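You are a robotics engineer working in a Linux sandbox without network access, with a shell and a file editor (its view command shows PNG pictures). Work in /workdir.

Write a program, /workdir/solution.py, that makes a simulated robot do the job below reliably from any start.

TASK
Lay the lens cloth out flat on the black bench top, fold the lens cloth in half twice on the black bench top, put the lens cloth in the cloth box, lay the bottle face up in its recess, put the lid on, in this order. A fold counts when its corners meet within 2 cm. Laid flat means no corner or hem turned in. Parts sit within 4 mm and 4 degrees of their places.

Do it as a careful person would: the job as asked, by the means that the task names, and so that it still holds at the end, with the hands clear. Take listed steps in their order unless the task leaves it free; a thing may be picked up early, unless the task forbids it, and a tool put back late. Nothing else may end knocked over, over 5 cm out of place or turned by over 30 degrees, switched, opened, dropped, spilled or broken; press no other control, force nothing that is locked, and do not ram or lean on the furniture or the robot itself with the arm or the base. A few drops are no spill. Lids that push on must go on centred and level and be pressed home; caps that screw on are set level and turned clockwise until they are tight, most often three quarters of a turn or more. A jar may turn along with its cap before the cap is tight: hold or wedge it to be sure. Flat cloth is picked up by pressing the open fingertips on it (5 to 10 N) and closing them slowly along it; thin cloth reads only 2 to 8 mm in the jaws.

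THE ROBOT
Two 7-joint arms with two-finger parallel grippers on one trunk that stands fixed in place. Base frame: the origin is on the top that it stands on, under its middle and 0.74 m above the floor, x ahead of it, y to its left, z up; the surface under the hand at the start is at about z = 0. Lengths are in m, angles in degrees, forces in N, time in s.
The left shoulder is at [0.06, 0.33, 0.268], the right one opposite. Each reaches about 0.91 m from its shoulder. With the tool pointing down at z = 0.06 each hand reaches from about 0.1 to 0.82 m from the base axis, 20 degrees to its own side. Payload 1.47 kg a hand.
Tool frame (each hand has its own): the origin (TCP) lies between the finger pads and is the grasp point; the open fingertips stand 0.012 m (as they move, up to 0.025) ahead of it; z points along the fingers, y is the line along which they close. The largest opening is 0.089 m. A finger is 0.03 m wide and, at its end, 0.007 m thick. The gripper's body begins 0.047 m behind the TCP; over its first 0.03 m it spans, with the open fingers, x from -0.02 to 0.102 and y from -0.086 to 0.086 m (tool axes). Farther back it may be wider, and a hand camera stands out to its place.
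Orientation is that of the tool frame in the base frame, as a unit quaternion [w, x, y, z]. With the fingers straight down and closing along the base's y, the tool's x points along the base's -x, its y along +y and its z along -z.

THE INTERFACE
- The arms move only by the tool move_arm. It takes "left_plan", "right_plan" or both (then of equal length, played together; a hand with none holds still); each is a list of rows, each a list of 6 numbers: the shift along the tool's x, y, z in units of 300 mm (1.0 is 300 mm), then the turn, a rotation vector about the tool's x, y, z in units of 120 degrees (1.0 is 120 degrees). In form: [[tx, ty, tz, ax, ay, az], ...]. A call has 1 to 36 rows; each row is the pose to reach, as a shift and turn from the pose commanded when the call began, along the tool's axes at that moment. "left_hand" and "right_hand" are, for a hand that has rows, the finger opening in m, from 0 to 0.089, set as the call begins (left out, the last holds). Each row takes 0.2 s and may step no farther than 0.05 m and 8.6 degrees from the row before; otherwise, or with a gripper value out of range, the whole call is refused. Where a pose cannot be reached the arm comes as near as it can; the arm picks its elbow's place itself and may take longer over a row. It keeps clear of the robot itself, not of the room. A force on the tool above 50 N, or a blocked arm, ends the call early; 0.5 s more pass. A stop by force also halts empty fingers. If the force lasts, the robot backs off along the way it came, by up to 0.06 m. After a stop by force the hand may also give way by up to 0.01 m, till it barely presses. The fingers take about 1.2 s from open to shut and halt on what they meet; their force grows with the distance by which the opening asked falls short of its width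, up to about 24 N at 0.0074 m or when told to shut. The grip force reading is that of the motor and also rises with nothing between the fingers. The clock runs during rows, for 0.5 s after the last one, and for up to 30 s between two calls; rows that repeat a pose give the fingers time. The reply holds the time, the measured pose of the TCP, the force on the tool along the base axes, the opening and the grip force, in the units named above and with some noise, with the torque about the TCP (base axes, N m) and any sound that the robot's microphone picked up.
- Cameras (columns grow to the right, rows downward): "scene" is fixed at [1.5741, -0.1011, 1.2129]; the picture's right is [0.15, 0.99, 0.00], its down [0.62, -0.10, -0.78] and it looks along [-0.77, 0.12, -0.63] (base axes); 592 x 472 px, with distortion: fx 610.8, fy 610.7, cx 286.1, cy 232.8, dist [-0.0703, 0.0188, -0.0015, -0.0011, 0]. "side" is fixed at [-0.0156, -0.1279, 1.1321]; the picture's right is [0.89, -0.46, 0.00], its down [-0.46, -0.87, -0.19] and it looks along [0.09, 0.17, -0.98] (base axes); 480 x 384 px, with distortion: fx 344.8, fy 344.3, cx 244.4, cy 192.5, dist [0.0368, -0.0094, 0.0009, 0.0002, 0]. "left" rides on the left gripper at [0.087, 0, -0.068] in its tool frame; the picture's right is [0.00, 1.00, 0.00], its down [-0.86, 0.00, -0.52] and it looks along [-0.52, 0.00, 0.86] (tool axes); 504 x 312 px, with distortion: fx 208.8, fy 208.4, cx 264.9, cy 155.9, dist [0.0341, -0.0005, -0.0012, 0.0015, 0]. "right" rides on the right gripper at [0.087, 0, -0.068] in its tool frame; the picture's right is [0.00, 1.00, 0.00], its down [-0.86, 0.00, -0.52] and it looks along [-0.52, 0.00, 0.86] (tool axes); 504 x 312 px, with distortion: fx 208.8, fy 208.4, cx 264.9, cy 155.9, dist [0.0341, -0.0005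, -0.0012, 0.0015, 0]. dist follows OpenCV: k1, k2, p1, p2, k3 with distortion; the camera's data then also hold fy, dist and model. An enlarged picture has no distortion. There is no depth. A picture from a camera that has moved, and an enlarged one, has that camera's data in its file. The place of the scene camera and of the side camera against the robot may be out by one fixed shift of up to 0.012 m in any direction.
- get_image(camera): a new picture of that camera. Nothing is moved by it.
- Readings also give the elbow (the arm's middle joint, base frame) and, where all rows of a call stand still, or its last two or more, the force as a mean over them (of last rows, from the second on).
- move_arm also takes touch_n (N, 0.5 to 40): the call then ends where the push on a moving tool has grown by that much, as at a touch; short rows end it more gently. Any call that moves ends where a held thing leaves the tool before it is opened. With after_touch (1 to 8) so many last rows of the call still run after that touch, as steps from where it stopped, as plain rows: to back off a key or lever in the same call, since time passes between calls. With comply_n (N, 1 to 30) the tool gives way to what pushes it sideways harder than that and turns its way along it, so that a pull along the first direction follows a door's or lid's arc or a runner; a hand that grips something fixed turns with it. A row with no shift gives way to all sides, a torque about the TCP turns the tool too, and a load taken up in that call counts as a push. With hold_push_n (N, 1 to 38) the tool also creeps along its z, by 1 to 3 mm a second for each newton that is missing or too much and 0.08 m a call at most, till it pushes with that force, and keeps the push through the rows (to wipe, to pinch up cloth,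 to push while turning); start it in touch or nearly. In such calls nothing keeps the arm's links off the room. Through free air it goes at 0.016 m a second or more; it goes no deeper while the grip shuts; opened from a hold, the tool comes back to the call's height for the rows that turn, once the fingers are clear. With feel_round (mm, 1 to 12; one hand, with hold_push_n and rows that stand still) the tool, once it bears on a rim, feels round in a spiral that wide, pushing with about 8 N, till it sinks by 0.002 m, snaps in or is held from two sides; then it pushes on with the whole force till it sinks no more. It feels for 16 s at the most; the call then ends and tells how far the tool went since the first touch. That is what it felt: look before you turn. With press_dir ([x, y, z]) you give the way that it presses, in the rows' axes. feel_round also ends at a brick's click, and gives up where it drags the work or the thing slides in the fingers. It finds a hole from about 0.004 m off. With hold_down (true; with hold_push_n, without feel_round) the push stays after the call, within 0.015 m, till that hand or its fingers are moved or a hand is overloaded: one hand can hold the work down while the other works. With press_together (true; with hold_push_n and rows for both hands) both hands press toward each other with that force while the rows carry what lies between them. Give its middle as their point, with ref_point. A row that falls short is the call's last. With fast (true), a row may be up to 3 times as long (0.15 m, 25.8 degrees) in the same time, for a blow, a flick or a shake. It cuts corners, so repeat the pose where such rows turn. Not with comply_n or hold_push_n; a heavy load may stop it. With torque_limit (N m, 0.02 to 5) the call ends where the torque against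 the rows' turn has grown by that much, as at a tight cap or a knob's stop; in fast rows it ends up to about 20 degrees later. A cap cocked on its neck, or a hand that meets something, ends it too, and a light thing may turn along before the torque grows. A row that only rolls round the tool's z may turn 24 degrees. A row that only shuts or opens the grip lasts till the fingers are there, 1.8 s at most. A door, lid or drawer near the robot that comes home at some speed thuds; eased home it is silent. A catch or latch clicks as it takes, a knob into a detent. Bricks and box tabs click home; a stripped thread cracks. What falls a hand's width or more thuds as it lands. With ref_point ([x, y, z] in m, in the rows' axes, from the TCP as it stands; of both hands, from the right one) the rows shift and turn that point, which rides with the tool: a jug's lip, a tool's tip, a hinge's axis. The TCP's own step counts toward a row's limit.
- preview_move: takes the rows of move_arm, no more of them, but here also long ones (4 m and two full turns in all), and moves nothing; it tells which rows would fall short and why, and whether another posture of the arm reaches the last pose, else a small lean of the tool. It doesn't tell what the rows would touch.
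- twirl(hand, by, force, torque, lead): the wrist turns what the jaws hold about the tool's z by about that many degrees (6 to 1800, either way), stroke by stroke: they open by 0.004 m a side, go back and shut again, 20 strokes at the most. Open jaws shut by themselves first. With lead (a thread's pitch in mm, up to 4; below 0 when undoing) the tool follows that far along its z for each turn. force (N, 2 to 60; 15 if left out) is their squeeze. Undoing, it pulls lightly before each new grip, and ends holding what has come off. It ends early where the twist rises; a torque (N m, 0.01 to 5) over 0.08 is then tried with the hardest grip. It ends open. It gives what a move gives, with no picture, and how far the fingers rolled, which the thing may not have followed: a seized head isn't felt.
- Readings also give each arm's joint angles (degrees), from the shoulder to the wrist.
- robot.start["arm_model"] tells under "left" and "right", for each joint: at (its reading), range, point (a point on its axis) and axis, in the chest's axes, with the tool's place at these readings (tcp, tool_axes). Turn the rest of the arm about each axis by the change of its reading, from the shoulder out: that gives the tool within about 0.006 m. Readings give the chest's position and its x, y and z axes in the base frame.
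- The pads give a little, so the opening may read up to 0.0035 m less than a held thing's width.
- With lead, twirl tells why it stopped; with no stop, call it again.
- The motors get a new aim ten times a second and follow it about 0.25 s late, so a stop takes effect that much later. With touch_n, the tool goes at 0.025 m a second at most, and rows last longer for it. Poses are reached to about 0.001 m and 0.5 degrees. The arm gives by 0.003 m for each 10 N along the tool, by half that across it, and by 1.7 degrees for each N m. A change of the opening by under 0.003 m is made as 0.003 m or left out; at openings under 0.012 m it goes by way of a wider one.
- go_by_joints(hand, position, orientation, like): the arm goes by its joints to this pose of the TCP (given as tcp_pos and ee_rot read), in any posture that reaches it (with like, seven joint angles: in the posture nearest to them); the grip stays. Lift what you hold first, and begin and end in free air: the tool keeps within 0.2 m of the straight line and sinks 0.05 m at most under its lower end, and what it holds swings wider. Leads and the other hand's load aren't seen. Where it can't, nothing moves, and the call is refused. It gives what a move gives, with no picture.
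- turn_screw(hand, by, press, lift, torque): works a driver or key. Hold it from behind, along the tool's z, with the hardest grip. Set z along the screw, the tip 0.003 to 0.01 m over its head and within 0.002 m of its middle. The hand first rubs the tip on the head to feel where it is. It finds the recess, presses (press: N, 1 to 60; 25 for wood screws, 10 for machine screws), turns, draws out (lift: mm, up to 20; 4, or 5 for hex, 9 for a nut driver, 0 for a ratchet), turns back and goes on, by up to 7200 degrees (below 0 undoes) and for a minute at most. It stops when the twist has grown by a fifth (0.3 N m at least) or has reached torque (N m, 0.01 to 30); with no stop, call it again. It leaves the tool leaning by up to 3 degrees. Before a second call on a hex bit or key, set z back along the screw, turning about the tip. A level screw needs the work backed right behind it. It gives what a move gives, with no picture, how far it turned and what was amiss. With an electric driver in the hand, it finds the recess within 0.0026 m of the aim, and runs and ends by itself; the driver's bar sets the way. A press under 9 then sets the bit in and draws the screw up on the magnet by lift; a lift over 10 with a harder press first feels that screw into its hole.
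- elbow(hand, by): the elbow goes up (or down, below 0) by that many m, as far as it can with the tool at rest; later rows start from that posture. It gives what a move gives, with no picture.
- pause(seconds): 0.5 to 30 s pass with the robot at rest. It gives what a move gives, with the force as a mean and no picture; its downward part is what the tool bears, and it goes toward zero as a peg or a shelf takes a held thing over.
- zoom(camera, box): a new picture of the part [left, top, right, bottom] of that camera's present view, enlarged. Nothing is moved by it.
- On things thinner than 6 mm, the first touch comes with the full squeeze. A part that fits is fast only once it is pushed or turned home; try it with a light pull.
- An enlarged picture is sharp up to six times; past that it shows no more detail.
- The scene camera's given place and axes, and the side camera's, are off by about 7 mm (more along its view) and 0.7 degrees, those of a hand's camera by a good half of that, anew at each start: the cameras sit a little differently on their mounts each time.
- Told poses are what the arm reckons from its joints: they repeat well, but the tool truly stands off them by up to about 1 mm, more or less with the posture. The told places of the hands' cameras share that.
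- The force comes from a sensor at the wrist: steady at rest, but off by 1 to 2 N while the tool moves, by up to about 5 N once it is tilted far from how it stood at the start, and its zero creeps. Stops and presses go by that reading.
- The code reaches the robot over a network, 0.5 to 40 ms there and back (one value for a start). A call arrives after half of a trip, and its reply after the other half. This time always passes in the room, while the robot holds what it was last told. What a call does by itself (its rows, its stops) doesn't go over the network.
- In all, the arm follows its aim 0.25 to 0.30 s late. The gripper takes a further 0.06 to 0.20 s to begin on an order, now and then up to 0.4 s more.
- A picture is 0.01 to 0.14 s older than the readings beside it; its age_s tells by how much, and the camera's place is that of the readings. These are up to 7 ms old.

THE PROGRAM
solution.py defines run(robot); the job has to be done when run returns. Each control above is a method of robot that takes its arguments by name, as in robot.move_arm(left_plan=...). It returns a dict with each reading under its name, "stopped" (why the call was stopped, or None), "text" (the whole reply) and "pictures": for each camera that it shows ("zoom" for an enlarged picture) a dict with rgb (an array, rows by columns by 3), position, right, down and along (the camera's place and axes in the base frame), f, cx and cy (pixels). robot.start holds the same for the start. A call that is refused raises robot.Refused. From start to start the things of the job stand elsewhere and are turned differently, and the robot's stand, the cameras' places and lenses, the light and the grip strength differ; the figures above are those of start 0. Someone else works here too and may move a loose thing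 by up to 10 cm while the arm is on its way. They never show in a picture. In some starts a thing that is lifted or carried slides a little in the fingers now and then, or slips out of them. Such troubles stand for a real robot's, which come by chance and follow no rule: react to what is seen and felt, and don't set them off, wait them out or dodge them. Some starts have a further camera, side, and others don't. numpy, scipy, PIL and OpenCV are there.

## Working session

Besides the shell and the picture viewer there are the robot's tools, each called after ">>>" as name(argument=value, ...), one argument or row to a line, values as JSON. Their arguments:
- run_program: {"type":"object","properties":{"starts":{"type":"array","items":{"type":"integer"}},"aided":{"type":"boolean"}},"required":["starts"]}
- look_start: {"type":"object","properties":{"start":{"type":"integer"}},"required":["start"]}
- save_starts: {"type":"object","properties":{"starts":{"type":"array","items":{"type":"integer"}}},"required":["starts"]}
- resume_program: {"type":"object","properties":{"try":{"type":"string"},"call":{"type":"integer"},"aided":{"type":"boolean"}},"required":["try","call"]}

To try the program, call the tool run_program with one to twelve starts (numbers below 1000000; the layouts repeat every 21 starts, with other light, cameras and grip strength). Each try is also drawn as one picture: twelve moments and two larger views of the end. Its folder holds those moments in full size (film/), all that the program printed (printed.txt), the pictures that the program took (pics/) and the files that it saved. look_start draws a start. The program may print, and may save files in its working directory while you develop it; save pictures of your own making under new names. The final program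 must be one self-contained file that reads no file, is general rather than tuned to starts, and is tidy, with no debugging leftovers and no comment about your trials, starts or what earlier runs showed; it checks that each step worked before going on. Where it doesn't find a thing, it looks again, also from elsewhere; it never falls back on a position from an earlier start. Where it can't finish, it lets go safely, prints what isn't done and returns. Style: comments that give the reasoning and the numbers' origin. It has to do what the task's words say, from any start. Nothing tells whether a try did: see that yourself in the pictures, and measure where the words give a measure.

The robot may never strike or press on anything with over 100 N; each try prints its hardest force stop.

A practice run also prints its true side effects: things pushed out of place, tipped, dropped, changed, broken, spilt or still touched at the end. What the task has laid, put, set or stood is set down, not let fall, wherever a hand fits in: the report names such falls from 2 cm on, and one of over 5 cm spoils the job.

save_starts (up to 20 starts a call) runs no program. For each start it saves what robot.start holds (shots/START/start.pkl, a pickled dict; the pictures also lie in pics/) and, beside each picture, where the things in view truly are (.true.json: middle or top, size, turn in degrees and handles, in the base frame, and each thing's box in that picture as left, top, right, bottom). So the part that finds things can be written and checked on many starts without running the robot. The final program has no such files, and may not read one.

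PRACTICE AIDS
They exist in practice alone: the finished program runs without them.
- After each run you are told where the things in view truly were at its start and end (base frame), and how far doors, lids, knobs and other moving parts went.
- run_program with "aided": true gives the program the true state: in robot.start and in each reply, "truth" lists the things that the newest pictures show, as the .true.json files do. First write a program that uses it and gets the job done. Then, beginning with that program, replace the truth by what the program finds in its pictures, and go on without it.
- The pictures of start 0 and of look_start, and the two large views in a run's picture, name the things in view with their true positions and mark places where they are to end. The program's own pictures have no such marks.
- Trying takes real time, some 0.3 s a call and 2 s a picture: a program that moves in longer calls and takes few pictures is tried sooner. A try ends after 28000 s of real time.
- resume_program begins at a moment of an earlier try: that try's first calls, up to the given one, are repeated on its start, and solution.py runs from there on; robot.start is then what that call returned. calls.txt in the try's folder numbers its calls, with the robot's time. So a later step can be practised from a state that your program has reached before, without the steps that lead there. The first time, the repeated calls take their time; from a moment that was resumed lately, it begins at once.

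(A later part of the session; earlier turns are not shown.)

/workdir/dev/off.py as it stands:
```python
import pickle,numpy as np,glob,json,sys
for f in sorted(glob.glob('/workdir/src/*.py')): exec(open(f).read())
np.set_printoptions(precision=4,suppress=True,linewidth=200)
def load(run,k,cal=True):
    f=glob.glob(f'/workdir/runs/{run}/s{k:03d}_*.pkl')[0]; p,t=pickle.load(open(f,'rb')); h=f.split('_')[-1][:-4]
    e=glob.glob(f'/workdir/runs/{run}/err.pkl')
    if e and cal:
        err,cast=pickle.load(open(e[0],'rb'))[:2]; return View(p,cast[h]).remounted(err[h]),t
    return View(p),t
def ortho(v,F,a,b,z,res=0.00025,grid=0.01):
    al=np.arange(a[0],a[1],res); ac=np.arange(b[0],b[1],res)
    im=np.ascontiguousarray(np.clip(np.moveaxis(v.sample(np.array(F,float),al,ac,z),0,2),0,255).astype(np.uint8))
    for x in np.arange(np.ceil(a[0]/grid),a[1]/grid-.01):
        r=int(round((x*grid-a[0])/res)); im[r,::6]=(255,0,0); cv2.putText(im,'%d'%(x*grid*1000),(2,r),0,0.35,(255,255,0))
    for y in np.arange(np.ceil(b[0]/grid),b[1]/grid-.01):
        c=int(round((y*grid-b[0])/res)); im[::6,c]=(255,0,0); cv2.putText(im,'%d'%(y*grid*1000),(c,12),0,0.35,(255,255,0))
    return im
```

```bash
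cd /workdir; p(){ sed -n "$2,$3p" runs/066_start$1/log.txt | cut -c1-230; echo ------; }; p 93 1040 1100; p 97 965 1022
```

```text
[#444 761s real 1958] go_by_joints {}
     right [ 0.42  -0.45   0.26   0.115  0.    -0.115] F [0.0, -0.5, -0.3] w 0.0884 0.0 j [-15, -18, -2, 130, 0, 68, -17]
PRINT way -1 -1
BEGIN spread 444
[#445 764s real 1962] go_by_joints {}
     right [   0.227    0.012    0.118 -178.84    17.945    0.067] F [-0.5, -0.7, -0.1] w 0.0884 0.1 j [60, 0, -3, 135, 18, 55, -136]
[#446 764s real 1962] zoom {'camera': 'right', 'box': [174, 32, 355, 213]}
   cloth [[0.179, 0.012, 0.006], [0.492, 0.016, 0.001], [0.5, -0.006, 0.008], [0.199, -0.004, 0.001]] 0.5 top 0.027
[#447 766s real 1964] move_arm {'right_plan': 5, 'right_hand': 0.042}
     right [   0.197   -0.009    0.04  -178.281    0.227    0.118] F [-0.2, -0.8, 0.1] w 0.0425 0.0 j [62, 0, 4, 153, 0, 26, -115]
[#448 768s real 1968] move_arm {'right_plan': 1, 'touch_n': 4}
     right [   0.197   -0.009    0.027 -178.281    0.113    0.116] F [-0.2, -0.3, 1.6] w 0.0425 0.5 j [62, 3, 4, 153, 0, 23, -114]
   !! ["stopped in row 1 (right hand): the force on the tool changed by as much as was asked; the commanded pose now lies on the row's line, as far along as the tool got"]
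[#449 769s real 1970] move_arm {'right_plan': 3, 'hold_push_n': 8, 'right_hand': 0.042}
     right [   0.197   -0.009    0.026 -178.281    0.111    0.231] F [-1.0, -1.4, 7.3] w 0.0428 1.4 j [62, 3, 4, 153, 0, 23, -114]
[#450 770s real 1975] move_arm {'right_plan': 1, 'hold_push_n': 8, 'right_hand': 0.03}
     right [   0.197   -0.008    0.027 -178.396   -0.116    0.113] F [0.6, -2.6, 8.2] w 0.0301 2.0 j [62, 2, 4, 153, -1, 23, -113]
[#451 772s real 1979] move_arm {'right_plan': 1, 'hold_push_n': 8, 'right_hand': 0.014}
     right [   0.197   -0.007    0.028 -178.396   -0.571   -0.123] F [-0.1, -1.2, 7.7] w 0.0157 5.8 j [62, 2, 4, 153, -1, 23, -113]
[#452 773s real 1986] move_arm {'right_plan': 1, 'hold_push_n': 8, 'right_hand': 0.0}
     right [   0.197   -0.009    0.03  -178.281   -0.337   -0.463] F [-1.7, -3.3, 11.4] w 0.0043 27.2 j [62, 2, 4, 154, 0, 23, -114]
[#453 774s real 1990] move_arm {'right_plan': 1}
     right [   0.196   -0.009    0.046 -178.281   -0.337   -0.463] F [-0.3, -0.5, -0.5] w 0.0036 27.3 j [61, -1, 5, 154, 0, 26, -114]
[#454 776s real 1995] go_by_joints {}
     left [  0.444   0.05    0.115 -37.903 -17.831  11.974] F [-0.1, -0.6, 0.1] w 0.0697 0.1 j [29, 1, 6, 144, -4, 12, 2]
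[#455 777s real 1999] move_arm {'left_plan': 1, 'left_hand': 0.089}
     left [  0.444   0.05    0.115 -37.903 -17.831  11.974] F [-0.1, -0.6, 0.0] w 0.0887 0.1 j [29, 1, 6, 144, -4, 12, 2]
[#456 777s real 2000] zoom {'camera': 'left', 'box': [173, 31, 355, 212]}
   cloth [[0.18, -0.009, 0.03], [0.479, 0.021, 0.001], [0.489, -0.004, 0.009], [0.212, -0.006, 0.014]] 0.45 top 0.037
[#457 779s real 2005] move_arm {'left_plan': 6, 'left_hand': 0.04}
     left [  0.468   0.009   0.041 -44.667  -0.212   0.087] F [0.1, -0.3, 0.6] w 0.0396 0.0 j [36, 25, 2, 117, -1, 37, -5]
[#458 781s real 2009] move_arm {'left_plan': 1, 'touch_n': 4}
     left [  0.468   0.009   0.026 -44.667  -0.274   0.237] F [0.3, -0.3, 1.8] w 0.0396 0.2 j [35, 26, 2, 117, -1, 35, -5]
   !! ["stopped in row 1 (left hand): the force on the tool changed by as much as was asked; the commanded pose now lies on the row's line, as far along as the tool got"]
[#459 782s real 2013] move_arm {'left_plan': 3, 'hold_push_n': 8, 'left_hand': 0.04}
     left [  0.467   0.009   0.026 -44.816  -0.187   0.449] F [-1.2, -0.2, 7.3] w 0.04 1.5 j [35, 26, 2, 117, -1, 35, -5]
[#460 783s real 2016] move_arm {'left_plan': 1, 'hold_push_n': 8, 'left_hand': 0.03}
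     left [  0.467   0.007   0.027 -45.028  -0.08    0.405] F [-2.4, -1.1, 8.8] w 0.0308 2.0 j [35, 26, 2, 117, -1, 35, -5]
[#461 784s real 2020] move_arm {'left_plan': 1, 'hold_push_n': 8, 'left_hand': 0.014}
     left [  0.467   0.007   0.027 -45.284  -0.273   0.238] F [-2.4, -1.6, 7.5] w 0.0137 1.6 j [35, 26, 2, 117, -1, 35, -5]
[#462 790s real 2035] move_arm {'left_plan': 1, 'hold_push_n': 8, 'left_hand': 0.0}
     left [  0.467   0.008   0.026 -45.028   0.07    0.467] F [-2.7, -0.7, 7.9] w 0.0032 4.1 j [35, 26, 2, 117, -1, 35, -5]
[#463 792s real 2041] move_arm {'left_plan': 1, 'left_hand': 0.009}
     left [  0.467   0.008   0.027 -45.028   0.07    0.467] F [-0.1, 0.2, 1.0] w 0.0079 0.0 j [35, 26, 2, 117, -1, 35, -6]
[#464 793s real 2044] move_arm {'left_plan': 1, 'left_hand': 0.0}
     left [  0.466   0.008   0.027 -45.178   0.07    0.467] F [-0.9, -0.5, 1.7] w 0.0023 17.1 j [35, 26, 2, 117, -1, 35, -6]
[#465 794s real 2049] move_arm {'left_plan': 1}
     left [  0.467   0.009   0.045 -45.178   0.044   0.106] F [-0.3, -0.1, 0.3] w 0.0023 16.9 j [35, 24, 2, 117, -1, 38, -5]
[#466 802s real 2091] move_arm {'left_plan': 36, 'right_plan': 36}
     left [ 0.405  0.081  0.184 30.018  2.213  0.593] F [-2.0, -12.8, 0.3] w 0.0023 17.4 j [36, -4, -1, 129, 2, 56, 63]
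     right [ 0.35  -0.123  0.184 13.554  2.056 -0.794] F [1.8, 11.8, -0.7] w 0.0032 27.6 j [19, -18, 14, 142, 7, 57, 15]
[#467 805s real 2103] move_arm {'left_plan': 18, 'right_plan': 18}
     left [ 0.395  0.086  0.197 40.24   2.015  0.494] F [0.1, 0.0, 0.4] w 0.0 4.7 j [35, -7, 0, 130, 1, 58, 74]
     right [  0.374  -0.133   0.196 -58.31    2.66   -0.172] F [-0.2, -0.8, -0.4] w 0.0032 28.0 j [7, -16, 22, 137, 8, 60, 82]
   !! ['stopped in row 12 (left hand): the force on the tool passed its limit at 50 N (the readings are from after the stop); the commanded pose is now the measured one']
PRINT laying the cloth flat: stopped in row 12 (left hand): the force on the tool passed its limit at 50 N (the readings are from after the stop); the commanded pose is now the measured one
[#468 807s real 2108] move_arm {'left_plan': 1, 'left_hand': 0.03}
     left [ 0.396  0.087  0.198 40.24   2.015  0.494] F [0.2, -0.2, 0.4] w 0.0301 0.0 j [35, -7, 0, 130, 1, 58, 74]
[#469 810s real 2117] go_by_joints {}
     left [ 0.42   0.451  0.26   0.229 -0.115 -0.   ] F [-0.1, -0.3, 0.2] w 0.0301 0.0 j [-16, -18, -2, 130, 0, 68, -17]
[#470 812s real 2126] move_arm {'right_plan': 9}
------
     right [  0.191  -0.138   0.028 100.8     0.104  -0.235] F [-0.3, 0.0, 2.8] w 0.0397 0.0 j [59, -19, -5, 176, -3, 22, -42]
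   !! ["stopped in row 1 (right hand): the force on the tool changed by as much as was asked; the commanded pose now lies on the row's line, as far along as the tool got"]
[#425 747s real 2021] move_arm {'right_plan': 3, 'hold_push_n': 8, 'right_hand': 0.04}
     right [  0.192  -0.138   0.027 100.55   -0.19   -0.587] F [1.5, -0.8, 6.9] w 0.0403 1.1 j [59, -18, -5, 176, -4, 21, -42]
[#426 748s real 2024] move_arm {'right_plan': 1, 'hold_push_n': 8, 'right_hand': 0.03}
     right [  0.192  -0.137   0.028 100.55   -0.278  -0.514] F [2.0, -0.3, 8.6] w 0.0301 1.1 j [59, -19, -5, 176, -4, 21, -42]
[#427 749s real 2029] move_arm {'right_plan': 1, 'hold_push_n': 8, 'right_hand': 0.014}
     right [  0.193  -0.136   0.029 100.712  -0.497  -0.779] F [2.5, 0.1, 7.6] w 0.0127 2.3 j [59, -19, -5, 176, -4, 21, -42]
[#428 755s real 2046] move_arm {'right_plan': 1, 'hold_push_n': 8, 'right_hand': 0.0}
     right [  0.192  -0.137   0.029 100.55   -0.132  -0.338] F [-0.3, -0.9, 9.6] w 0.0025 9.4 j [59, -19, -4, 176, -4, 22, -42]
[#429 756s real 2050] move_arm {'right_plan': 1, 'right_hand': 0.009}
     right [  0.192  -0.137   0.029 100.55   -0.058  -0.25 ] F [0.1, -0.1, 0.7] w 0.0093 0.1 j [59, -19, -4, 176, -4, 22, -42]
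[#430 762s real 2065] move_arm {'right_plan': 1, 'right_hand': 0.0}
     right [  0.192  -0.137   0.029 100.55   -0.146  -0.176] F [0.7, 0.0, 0.8] w 0.0028 9.2 j [59, -19, -4, 176, -4, 22, -42]
[#431 762s real 2068] move_arm {'right_plan': 1}
     right [  0.19   -0.14    0.047 100.55   -0.132  -0.338] F [0.4, -0.1, 0.3] w 0.0025 9.4 j [58, -26, -4, 176, -4, 28, -42]
[#432 765s real 2076] go_by_joints {}
     left [   0.47    -0.084    0.114 -128.175   12.171   18.22 ] F [-0.7, 1.2, -0.1] w 0.0403 0.1 j [35, 27, 2, 101, 26, 52, -106]
[#433 767s real 2080] move_arm {'left_plan': 1, 'left_hand': 0.089}
     left [   0.47    -0.083    0.115 -128.331   12.139   18.044] F [-0.5, 0.5, -0.4] w 0.0883 0.0 j [35, 27, 3, 101, 26, 52, -106]
[#434 767s real 2080] zoom {'camera': 'left', 'box': [173, 31, 354, 212]}
   cloth [[0.189, -0.128, 0.048], [0.357, -0.009, 0.001], [0.437, 0.098, 0.001], [0.434, -0.125, 0.025]] 0.54 top 0.048
[#435 768s real 2087] move_arm {'left_plan': 5, 'left_hand': 0.04}
     left [   0.421   -0.115    0.04  -123.538   -0.101   -0.054] F [-0.2, 0.8, -0.3] w 0.0403 0.1 j [54, 33, -4, 103, 3, 43, -74]
[#436 770s real 2090] move_arm {'left_plan': 1, 'touch_n': 4}
     left [   0.421   -0.116    0.026 -123.538   -0.101   -0.054] F [-0.4, 0.6, 0.4] w 0.0403 0.3 j [54, 35, -3, 103, 3, 41, -74]
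   !! ["stopped in row 1 (left hand): the force on the tool changed by as much as was asked; the commanded pose now lies on the row's line, as far along as the tool got"]
[#437 771s real 2093] move_arm {'left_plan': 3, 'hold_push_n': 8, 'left_hand': 0.04}
     left [   0.422   -0.117    0.025 -123.538   -0.      -0.   ] F [-1.6, 2.2, 9.4] w 0.0412 2.5 j [54, 35, -3, 102, 3, 41, -74]
[#438 772s real 2097] move_arm {'left_plan': 1, 'hold_push_n': 8, 'left_hand': 0.03}
     left [   0.422   -0.117    0.026 -123.538    0.357    0.062] F [-2.6, 1.4, 8.5] w 0.0288 1.9 j [53, 35, -3, 102, 3, 42, -74]
[#439 774s real 2100] move_arm {'left_plan': 1, 'hold_push_n': 8, 'left_hand': 0.014}
     left [   0.421   -0.117    0.027 -123.639    0.202    0.108] F [-2.6, 1.1, 6.5] w 0.0121 1.1 j [53, 35, -3, 102, 3, 42, -74]
[#440 779s real 2117] move_arm {'left_plan': 1, 'hold_push_n': 8, 'left_hand': 0.0}
     left [   0.422   -0.117    0.026 -123.538   -0.365    0.194] F [-1.4, 1.4, 7.5] w 0.0031 2.8 j [54, 35, -3, 103, 2, 41, -74]
[#441 781s real 2123] move_arm {'left_plan': 1, 'left_hand': 0.009}
     left [   0.422   -0.117    0.027 -123.538   -0.365    0.194] F [-0.3, 0.5, 0.4] w 0.0081 0.0 j [54, 35, -3, 103, 2, 41, -74]
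[#442 782s real 2127] move_arm {'left_plan': 1, 'left_hand': 0.0}
     left [   0.422   -0.117    0.027 -123.538   -0.365    0.194] F [-0.4, 0.6, -0.3] w 0.0028 14.1 j [54, 35, -3, 103, 2, 41, -74]
[#443 783s real 2129] move_arm {'left_plan': 1}
     left [   0.421   -0.116    0.044 -123.538    0.007   -0.256] F [-0.4, 0.8, -0.1] w 0.0028 14.6 j [54, 33, -3, 102, 2, 44, -74]
[#444 791s real 2161] move_arm {'left_plan': 36, 'right_plan': 36}
     left [  0.408   0.057   0.174 -63.756   2.149   0.418] F [-1.6, -5.2, 0.0] w 0.0028 14.3 j [49, 0, -12, 126, 1, 55, -27]
     right [ 0.328 -0.152  0.174  6.423  2.321 -0.444] F [2.1, 5.6, -0.3] w 0.0025 9.1 j [33, -24, 0, 149, 1, 56, 25]
[#445 796s real 2182] move_arm {'left_plan': 23, 'right_plan': 23}
     left [  0.395   0.084   0.345 -45.901   2.479   0.567] F [-0.3, -19.6, -1.5] w 0.0015 22.2 j [50, -11, -13, 108, 0, 83, -8]
     right [   0.394   -0.128    0.345 -134.099    2.013   -0.641] F [0.5, 20.6, 0.0] w 0.0025 22.1 j [9, -16, 17, 113, 6, 83, 159]
[#446 797s real 2185] move_arm {'left_plan': 3, 'right_plan': 3}
     left [  0.396   0.086   0.347 -45.69    1.952   0.795] F [0.3, -32.9, -0.9] w 0.0025 21.9 j [50, -11, -13, 109, 0, 83, -8]
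     right [   0.396   -0.131    0.346 -134.31     2.314   -0.767] F [0.2, 33.7, 0.8] w 0.0028 21.7 j [9, -16, 17, 113, 6, 84, 159]
[#447 798s real 2189] move_arm {'left_plan': 3, 'right_plan': 3}
     left [  0.397   0.089   0.347 -45.69    1.874   1.201] F [-0.5, 1.3, 0.2] w 0.0 17.8 j [50, -12, -13, 109, 0, 82, -9]
     right [   0.396   -0.134    0.346 -134.566    2.417   -0.728] F [0.8, -0.1, 0.0] w 0.0019 21.8 j [9, -16, 16, 113, 6, 84, 159]
   !! ['stopped in row 2 (left hand): the force on the tool passed its limit at 50 N (the readings are from after the stop); the commanded pose is now the measured one']
PRINT laying the cloth flat: stopped in row 2 (left hand): the force on the tool passed its limit at 50 N (the readings are from after the stop); the commanded pose is now the measured one
[#448 799s real 2193] move_arm {'left_plan': 1, 'left_hand': 0.03}
     left [  0.396   0.088   0.347 -45.795   2.208   0.809] F [-0.6, 0.6, 0.0] w 0.0301 0.1 j [50, -11, -13, 109, 0, 83, -8]
[#449 801s real 2198] go_by_joints {}
------
```

```bash
cd /workdir; p(){ sed -n "$2,$3p" runs/066_start$1/log.txt | cut -c1-190 | grep -v '^   !!'; echo ------; }; p 95 330 345; p 97 766 781;  p 98 985 1003; p 95 1290 1301; cat dev/t50.py; python3 dev/t50.py 066
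```

```text
     left [  0.398   0.13    0.345 -89.514   2.349   0.253] F [-0.1, 0.1, 0.3] w 0.0012 6.8 j [30, -14, 0, 112, 1, 84, -59]
     right [ 0.397 -0.13   0.345 89.838  2.431 -0.003] F [-0.7, 0.2, 0.5] w 0.0028 10.9 j [31, -14, -1, 112, 0, 84, -59]
[#152 259s real 612] move_arm {'left_plan': 3, 'right_plan': 3}
     left [  0.397   0.135   0.345 -89.514   2.836  -0.069] F [0.0, 0.0, 0.3] w 0.0012 7.3 j [30, -15, 0, 112, 1, 84, -60]
     right [ 0.398 -0.135  0.345 89.838  2.431 -0.003] F [-0.4, 0.1, 0.2] w 0.0028 10.6 j [31, -15, -1, 113, 0, 84, -60]
[#153 260s real 615] move_arm {'left_plan': 3, 'right_plan': 3}
     left [  0.397   0.14    0.346 -90.      2.107  -0.162] F [-0.2, 0.0, 0.4] w 0.0012 7.0 j [30, -16, -1, 113, 0, 84, -60]
     right [ 0.398 -0.14   0.345 89.838  2.431 -0.003] F [-0.2, 0.1, 0.7] w 0.0028 10.4 j [31, -15, -2, 113, 0, 84, -61]
[#154 262s real 620] move_arm {'left_plan': 3, 'right_plan': 3}
     left [  0.398   0.145   0.344 -90.      2.431   0.324] F [-0.1, -1.8, 0.3] w 0.0012 7.0 j [29, -16, -1, 114, 0, 84, -61]
     right [ 0.397 -0.145  0.345 89.352  2.511 -0.095] F [-0.3, 2.2, 0.5] w 0.0028 11.0 j [30, -16, -2, 114, 0, 84, -61]
[#155 264s real 627] move_arm {'left_plan': 14, 'right_plan': 14}
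     left [  0.284   0.142   0.341 -89.753  22.001  -0.115] F [-0.1, 0.3, 0.7] w 0.0 0.0 j [31, -20, -1, 117, 10, 101, -58]
     right [ 0.283 -0.144  0.339 89.67  22.096  0.018] F [-0.1, 0.6, 0.7] w 0.0028 11.1 j [32, -20, -1, 118, 10, 101, -58]
PRINT laying the cloth flat: stopped in row 6 (left hand): the held thing left the tool; the commanded pose is now the measured one
------
[#339 587s real 1561] move_arm {'left_plan': 1, 'hold_push_n': 8, 'left_hand': 0.0}
     left [ 0.475  0.118  0.026 -2.177 -0.112  0.117] F [-0.3, 1.0, 7.0] w 0.0043 4.4 j [20, 19, 6, 129, -4, 30, 27]
[#340 588s real 1569] move_arm {'left_plan': 1, 'left_hand': 0.009}
     left [ 0.475  0.118  0.027 -2.177 -0.112  0.117] F [-0.3, 0.7, -0.2] w 0.0096 0.1 j [20, 19, 6, 129, -4, 31, 27]
[#341 594s real 1585] move_arm {'left_plan': 1, 'left_hand': 0.0}
     left [ 0.475  0.118  0.027 -2.177 -0.112  0.117] F [-0.3, 0.6, -0.3] w 0.0028 7.0 j [20, 19, 6, 129, -4, 31, 27]
[#342 595s real 1588] move_arm {'left_plan': 1}
     left [ 0.472  0.119  0.044 -2.177 -0.112  0.117] F [-0.4, 0.2, -0.4] w 0.0028 6.9 j [20, 16, 7, 130, -3, 33, 27]
[#343 603s real 1616] move_arm {'left_plan': 36, 'right_plan': 36}
     left [ 0.412  0.11   0.182 73.167  2.383  0.057] F [-1.8, -8.2, -0.4] w 0.0028 6.4 j [23, -5, 8, 130, 2, 56, 102]
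     right [ 0.347 -0.108  0.182 23.205  2.053 -1.451] F [2.1, 9.1, -0.5] w 0.0025 22.0 j [30, -16, 6, 141, 4, 55, 9]
[#344 604s real 1621] move_arm {'left_plan': 19, 'right_plan': 19}
     left [ 0.408  0.117  0.184 77.248  2.613  0.034] F [-0.1, 0.4, -0.5] w 0.0 0.0 j [22, -7, 8, 131, 2, 57, 106]
     right [ 0.354 -0.123  0.182  1.146  2.755 -0.545] F [0.1, 0.2, -0.4] w 0.0025 22.1 j [26, -16, 7, 141, 4, 57, 29]
PRINT laying the cloth flat: stopped in row 3 (left hand): the held thing left the tool; the commanded pose is now the measured one
------
     left [ 0.486  0.132  0.026 -5.731 -0.338  0.132] F [-0.7, 1.1, 7.5] w 0.0304 1.5 j [18, 20, 6, 129, -4, 30, 22]
[#417 755s real 2090] move_arm {'left_plan': 1, 'hold_push_n': 8, 'left_hand': 0.014}
     left [ 0.485  0.131  0.026 -5.616 -0.212  0.355] F [0.5, -0.5, 6.4] w 0.0112 0.1 j [18, 20, 6, 129, -3, 30, 22]
[#418 761s real 2103] move_arm {'left_plan': 1, 'hold_push_n': 8, 'left_hand': 0.0}
     left [ 0.485  0.13   0.026 -5.731 -0.332  0.246] F [-0.3, -1.4, 6.6] w 0.0028 11.3 j [18, 20, 6, 129, -4, 30, 22]
[#419 762s real 2107] move_arm {'left_plan': 1, 'left_hand': 0.009}
     left [ 0.485  0.13   0.026 -5.731 -0.332  0.246] F [-0.6, -0.3, 0.9] w 0.0096 0.1 j [18, 20, 6, 129, -4, 30, 22]
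[#420 768s real 2120] move_arm {'left_plan': 1, 'left_hand': 0.0}
     left [ 0.485  0.13   0.026 -5.616 -0.332  0.246] F [-0.5, -0.3, 0.1] w 0.0028 10.1 j [18, 20, 6, 129, -4, 30, 22]
[#421 769s real 2123] move_arm {'left_plan': 1}
     left [ 0.484  0.133  0.046 -5.731 -0.24  -0.217] F [-0.4, -0.3, 0.1] w 0.0028 9.8 j [18, 17, 6, 129, -3, 33, 22]
[#422 777s real 2151] move_arm {'left_plan': 36, 'right_plan': 36}
     left [ 0.41   0.133  0.182 73.648  2.202  0.503] F [-2.0, -7.8, -0.4] w 0.0028 10.2 j [20, -8, 8, 133, 3, 56, 100]
     right [ 0.35  -0.089  0.184 14.591  2.162 -0.647] F [1.8, 6.9, 0.4] w 0.0028 9.6 j [31, -13, 7, 138, 4, 56, 21]
[#423 780s real 2162] move_arm {'left_plan': 18, 'right_plan': 18}
     left [ 0.392  0.131  0.196 87.486  2.99  -0.471] F [-0.5, 0.0, -0.2] w 0.0 0.0 j [19, -11, 10, 134, 3, 60, 115]
     right [  0.381  -0.123   0.196 -74.313   2.914   0.81 ] F [0.6, -0.9, 0.6] w 0.0028 9.4 j [17, -12, 13, 135, 4, 60, 103]
PRINT laying the cloth flat: stopped in row 12 (left hand): the held thing left the tool; the commanded pose is now the measured one
------
[#556 948s real 2128] move_arm {'left_plan': 3, 'hold_push_n': 8, 'left_hand': 0.042}
     left [   0.47    -0.167    0.025 -174.956   -0.463    0.094] F [-1.4, 1.2, 8.3] w 0.0424 1.8 j [27, 53, 32, 80, -32, 55, -107]
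[#557 949s real 2131] move_arm {'left_plan': 1, 'hold_push_n': 8, 'left_hand': 0.03}
     left [   0.471   -0.166    0.027 -174.842   -0.354    0.213] F [-0.6, 1.5, 9.3] w 0.0288 1.4 j [27, 53, 33, 79, -31, 55, -107]
[#558 951s real 2134] move_arm {'left_plan': 1, 'hold_push_n': 8, 'left_hand': 0.014}
     left [   0.47    -0.167    0.027 -175.185   -0.363    0.444] F [-0.5, -0.1, 8.0] w 0.0128 1.3 j [27, 53, 33, 80, -32, 55, -107]
[#559 952s real 2138] move_arm {'left_plan': 1, 'hold_push_n': 8, 'left_hand': 0.0}
     left [   0.472   -0.169    0.03  -175.071   -0.731    1.001] F [1.0, -1.6, 9.9] w 0.0024 27.7 j [26, 52, 33, 80, -32, 55, -107]
[#560 953s real 2140] move_arm {'left_plan': 1}
     left [   0.469   -0.165    0.041 -175.185    0.105    0.234] F [-0.7, -0.5, -0.5] w 0.002 28.4 j [26, 51, 33, 80, -31, 57, -108]
PRINT laying the cloth flat: the arms would meet
------
exec(open('/workdir/dev/off.py').read())
# each spread: grips, half span, result
import re
items=[]
for run in sorted(sum([glob.glob('runs/%s_start*'%a) for a in sys.argv[1:]],[])):
    L=open(run+'/log.txt').read().split('\n'); on=False; out=run[9:]; sh=''
    for i,l in enumerate(L):
        if l.startswith('PRINT share'): sh=l.split()[2]
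        if l.startswith('PRINT way'): way=l[10:]
        if l.startswith('BEGIN spread'): on=True; k0=l.split()[2]; rec={}; half=None; err=''; s0=sh; cur=''
        if not on: continue
        if l.startswith('[#'): cur=l
        m=re.match(r'\s+(left|right) \[(.*?)\] F (\[.*?\]) w ([\d.]+) ([\d.]+)',l)
        if m:
            p=np.array(m.group(2).split(),float)
            if p[2]>0.3 and float(m.group(4))<0.012 and abs(p[4])<10: rec[m.group(1)]=(p[1],float(m.group(4)),float(m.group(5)),eval(m.group(3))[1])
        if l.startswith('PRINT laying'): err=l[28:60]+' @'+cur[:6]
        if l.startswith('STATE'):
            on=False; r=rec.get('left'),rec.get('right')
            out+='\n  #%s s%s way %-5s -> #%s %s '%(k0,s0,way,*l.split()[1:3])+('span %.3f w %.1f/%.1f g %d/%d F %.1f '%(r[0][0]-r[1][0],r[0][1]*1e3,r[1][1]*1e3,r[0][2],r[1][2],(r[1][3]-r[0][3])/2) if all(r) else '')+err
    print(out)
start100
  #283 s0.38 way 1 -1  -> #320 0.82 span 0.266 w 2.6/2.6 g 27/13 F 5.0 
start101
  #110 s0.46 way 1 -1  -> #146 0.76 span 0.260 w 2.8/2.8 g 17/7 F 1.3 
start90
  #222 s0.43 way 1 -1  -> #258 0.82 span 0.279 w 2.3/2.3 g 28/4 F 2.1 
  #278 s1.00 way 1 0   -> #318 0.78 span 0.295 w 2.7/2.7 g 12/12 F 5.0 
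start91
  #92 s0.67 way 1 1   -> #130 0.8 span 0.280 w 2.3/2.7 g 28/9 F 1.4 
start92
  #108 s0.42 way 1 -1  -> #149 0.79 span 0.287 w 2.9/2.9 g 9/18 F 4.2 
start93
  #107 s0.48 way 1 -1  -> #141 0.42 span 0.239 w 3.2/2.0 g 27/17 F 2.8 
  #283 s0.47 way 1 -1  -> #321 0.82 span 0.278 w 2.9/2.3 g 16/28 F 4.0 
  #444 s0.51 way -1 -1 -> #478 0.25  stopped in row 12 (left hand):  @[#467 
  #544 s0.41 way -1 1  -> #581 0.83 span 0.273 w 2.0/2.0 g 12/27 F 1.2 
start94
  #554 s0.43 way 1 1   -> #603 0.71 span 0.250 w 2.8/2.8 g 20/19 F 1.9 
start95
  #125 s0.64 way 1 0   -> #168 0.4 span 0.006 w 1.2/2.8 g 7/10 F 0.9  stopped in row 6 (left hand): t @[#155 
  #354 s0.45 way 1 -1  -> #391 0.61 span 0.248 w 2.8/2.8 g 8/27 F 3.2 
  #401 s0.79 way -1 -1 -> #436 0.87 span 0.274 w 2.4/2.4 g 28/27 F 2.3 
  #539 s1.00 way 1 -1  -> #571 0.94  the arms would meet @[#560 
start96
  #182 s0.40 way 1 0   -> #216 0.34 span 0.271 w 10.4/3.2 g 25/28 F 2.9 
  #290 s0.65 way 1 0   -> #327 0.83 span 0.270 w 2.4/2.4 g 12/10 F 1.9 
start97
  #210 s0.43 way 1 0   -> #246 0.62 span 0.259 w 3.1/1.9 g 22/9 F 2.8 
  #269 s0.81 way 1 -1  -> #307 0.76 span 0.288 w 2.5/2.8 g 21/8 F 3.0 
  #319 s0.99 way -1 -1 -> #355 0.37  stopped in row 3 (left hand): t @[#344 
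  #420 s0.54 way 1 -1  -> #458 0.46 span -0.029 w 0.0/2.5 g 17/21 F -0.5  stopped in row 2 (left hand): t @[#447 
  #535 s0.56 way -1 0  -> #574 0.56 span 0.290 w 3.7/2.5 g 22/21 F -0.2 
start98
  #111 s0.45 way 1 0   -> #151 0.69 span 0.288 w 5.6/2.4 g 19/28 F 2.7 
  #163 s0.92 way 1 1   -> #201 0.82 span 0.280 w 2.4/2.8 g 13/12 F 1.5 
  #244 s0.51 way 1 -1  -> #280 0.48 span 0.288 w 2.8/5.2 g 28/27 F 2.0 
  #347 s0.65 way 1 -1  -> #386 0.78 span 0.260 w 2.4/2.4 g 18/11 F 1.8 
  #398 s0.98 way -1 -1 -> #434 0.33  stopped in row 12 (left hand):  @[#423 
start99
  #99 s0.49 way -1 -1 -> #136 0.79 span 0.250 w 1.9/2.9 g 13/11 F -0.1 
  #210 s0.99 way 1 1   -> #248 0.83 span 0.280 w 2.9/2.9 g 9/10 F 1.1 
```

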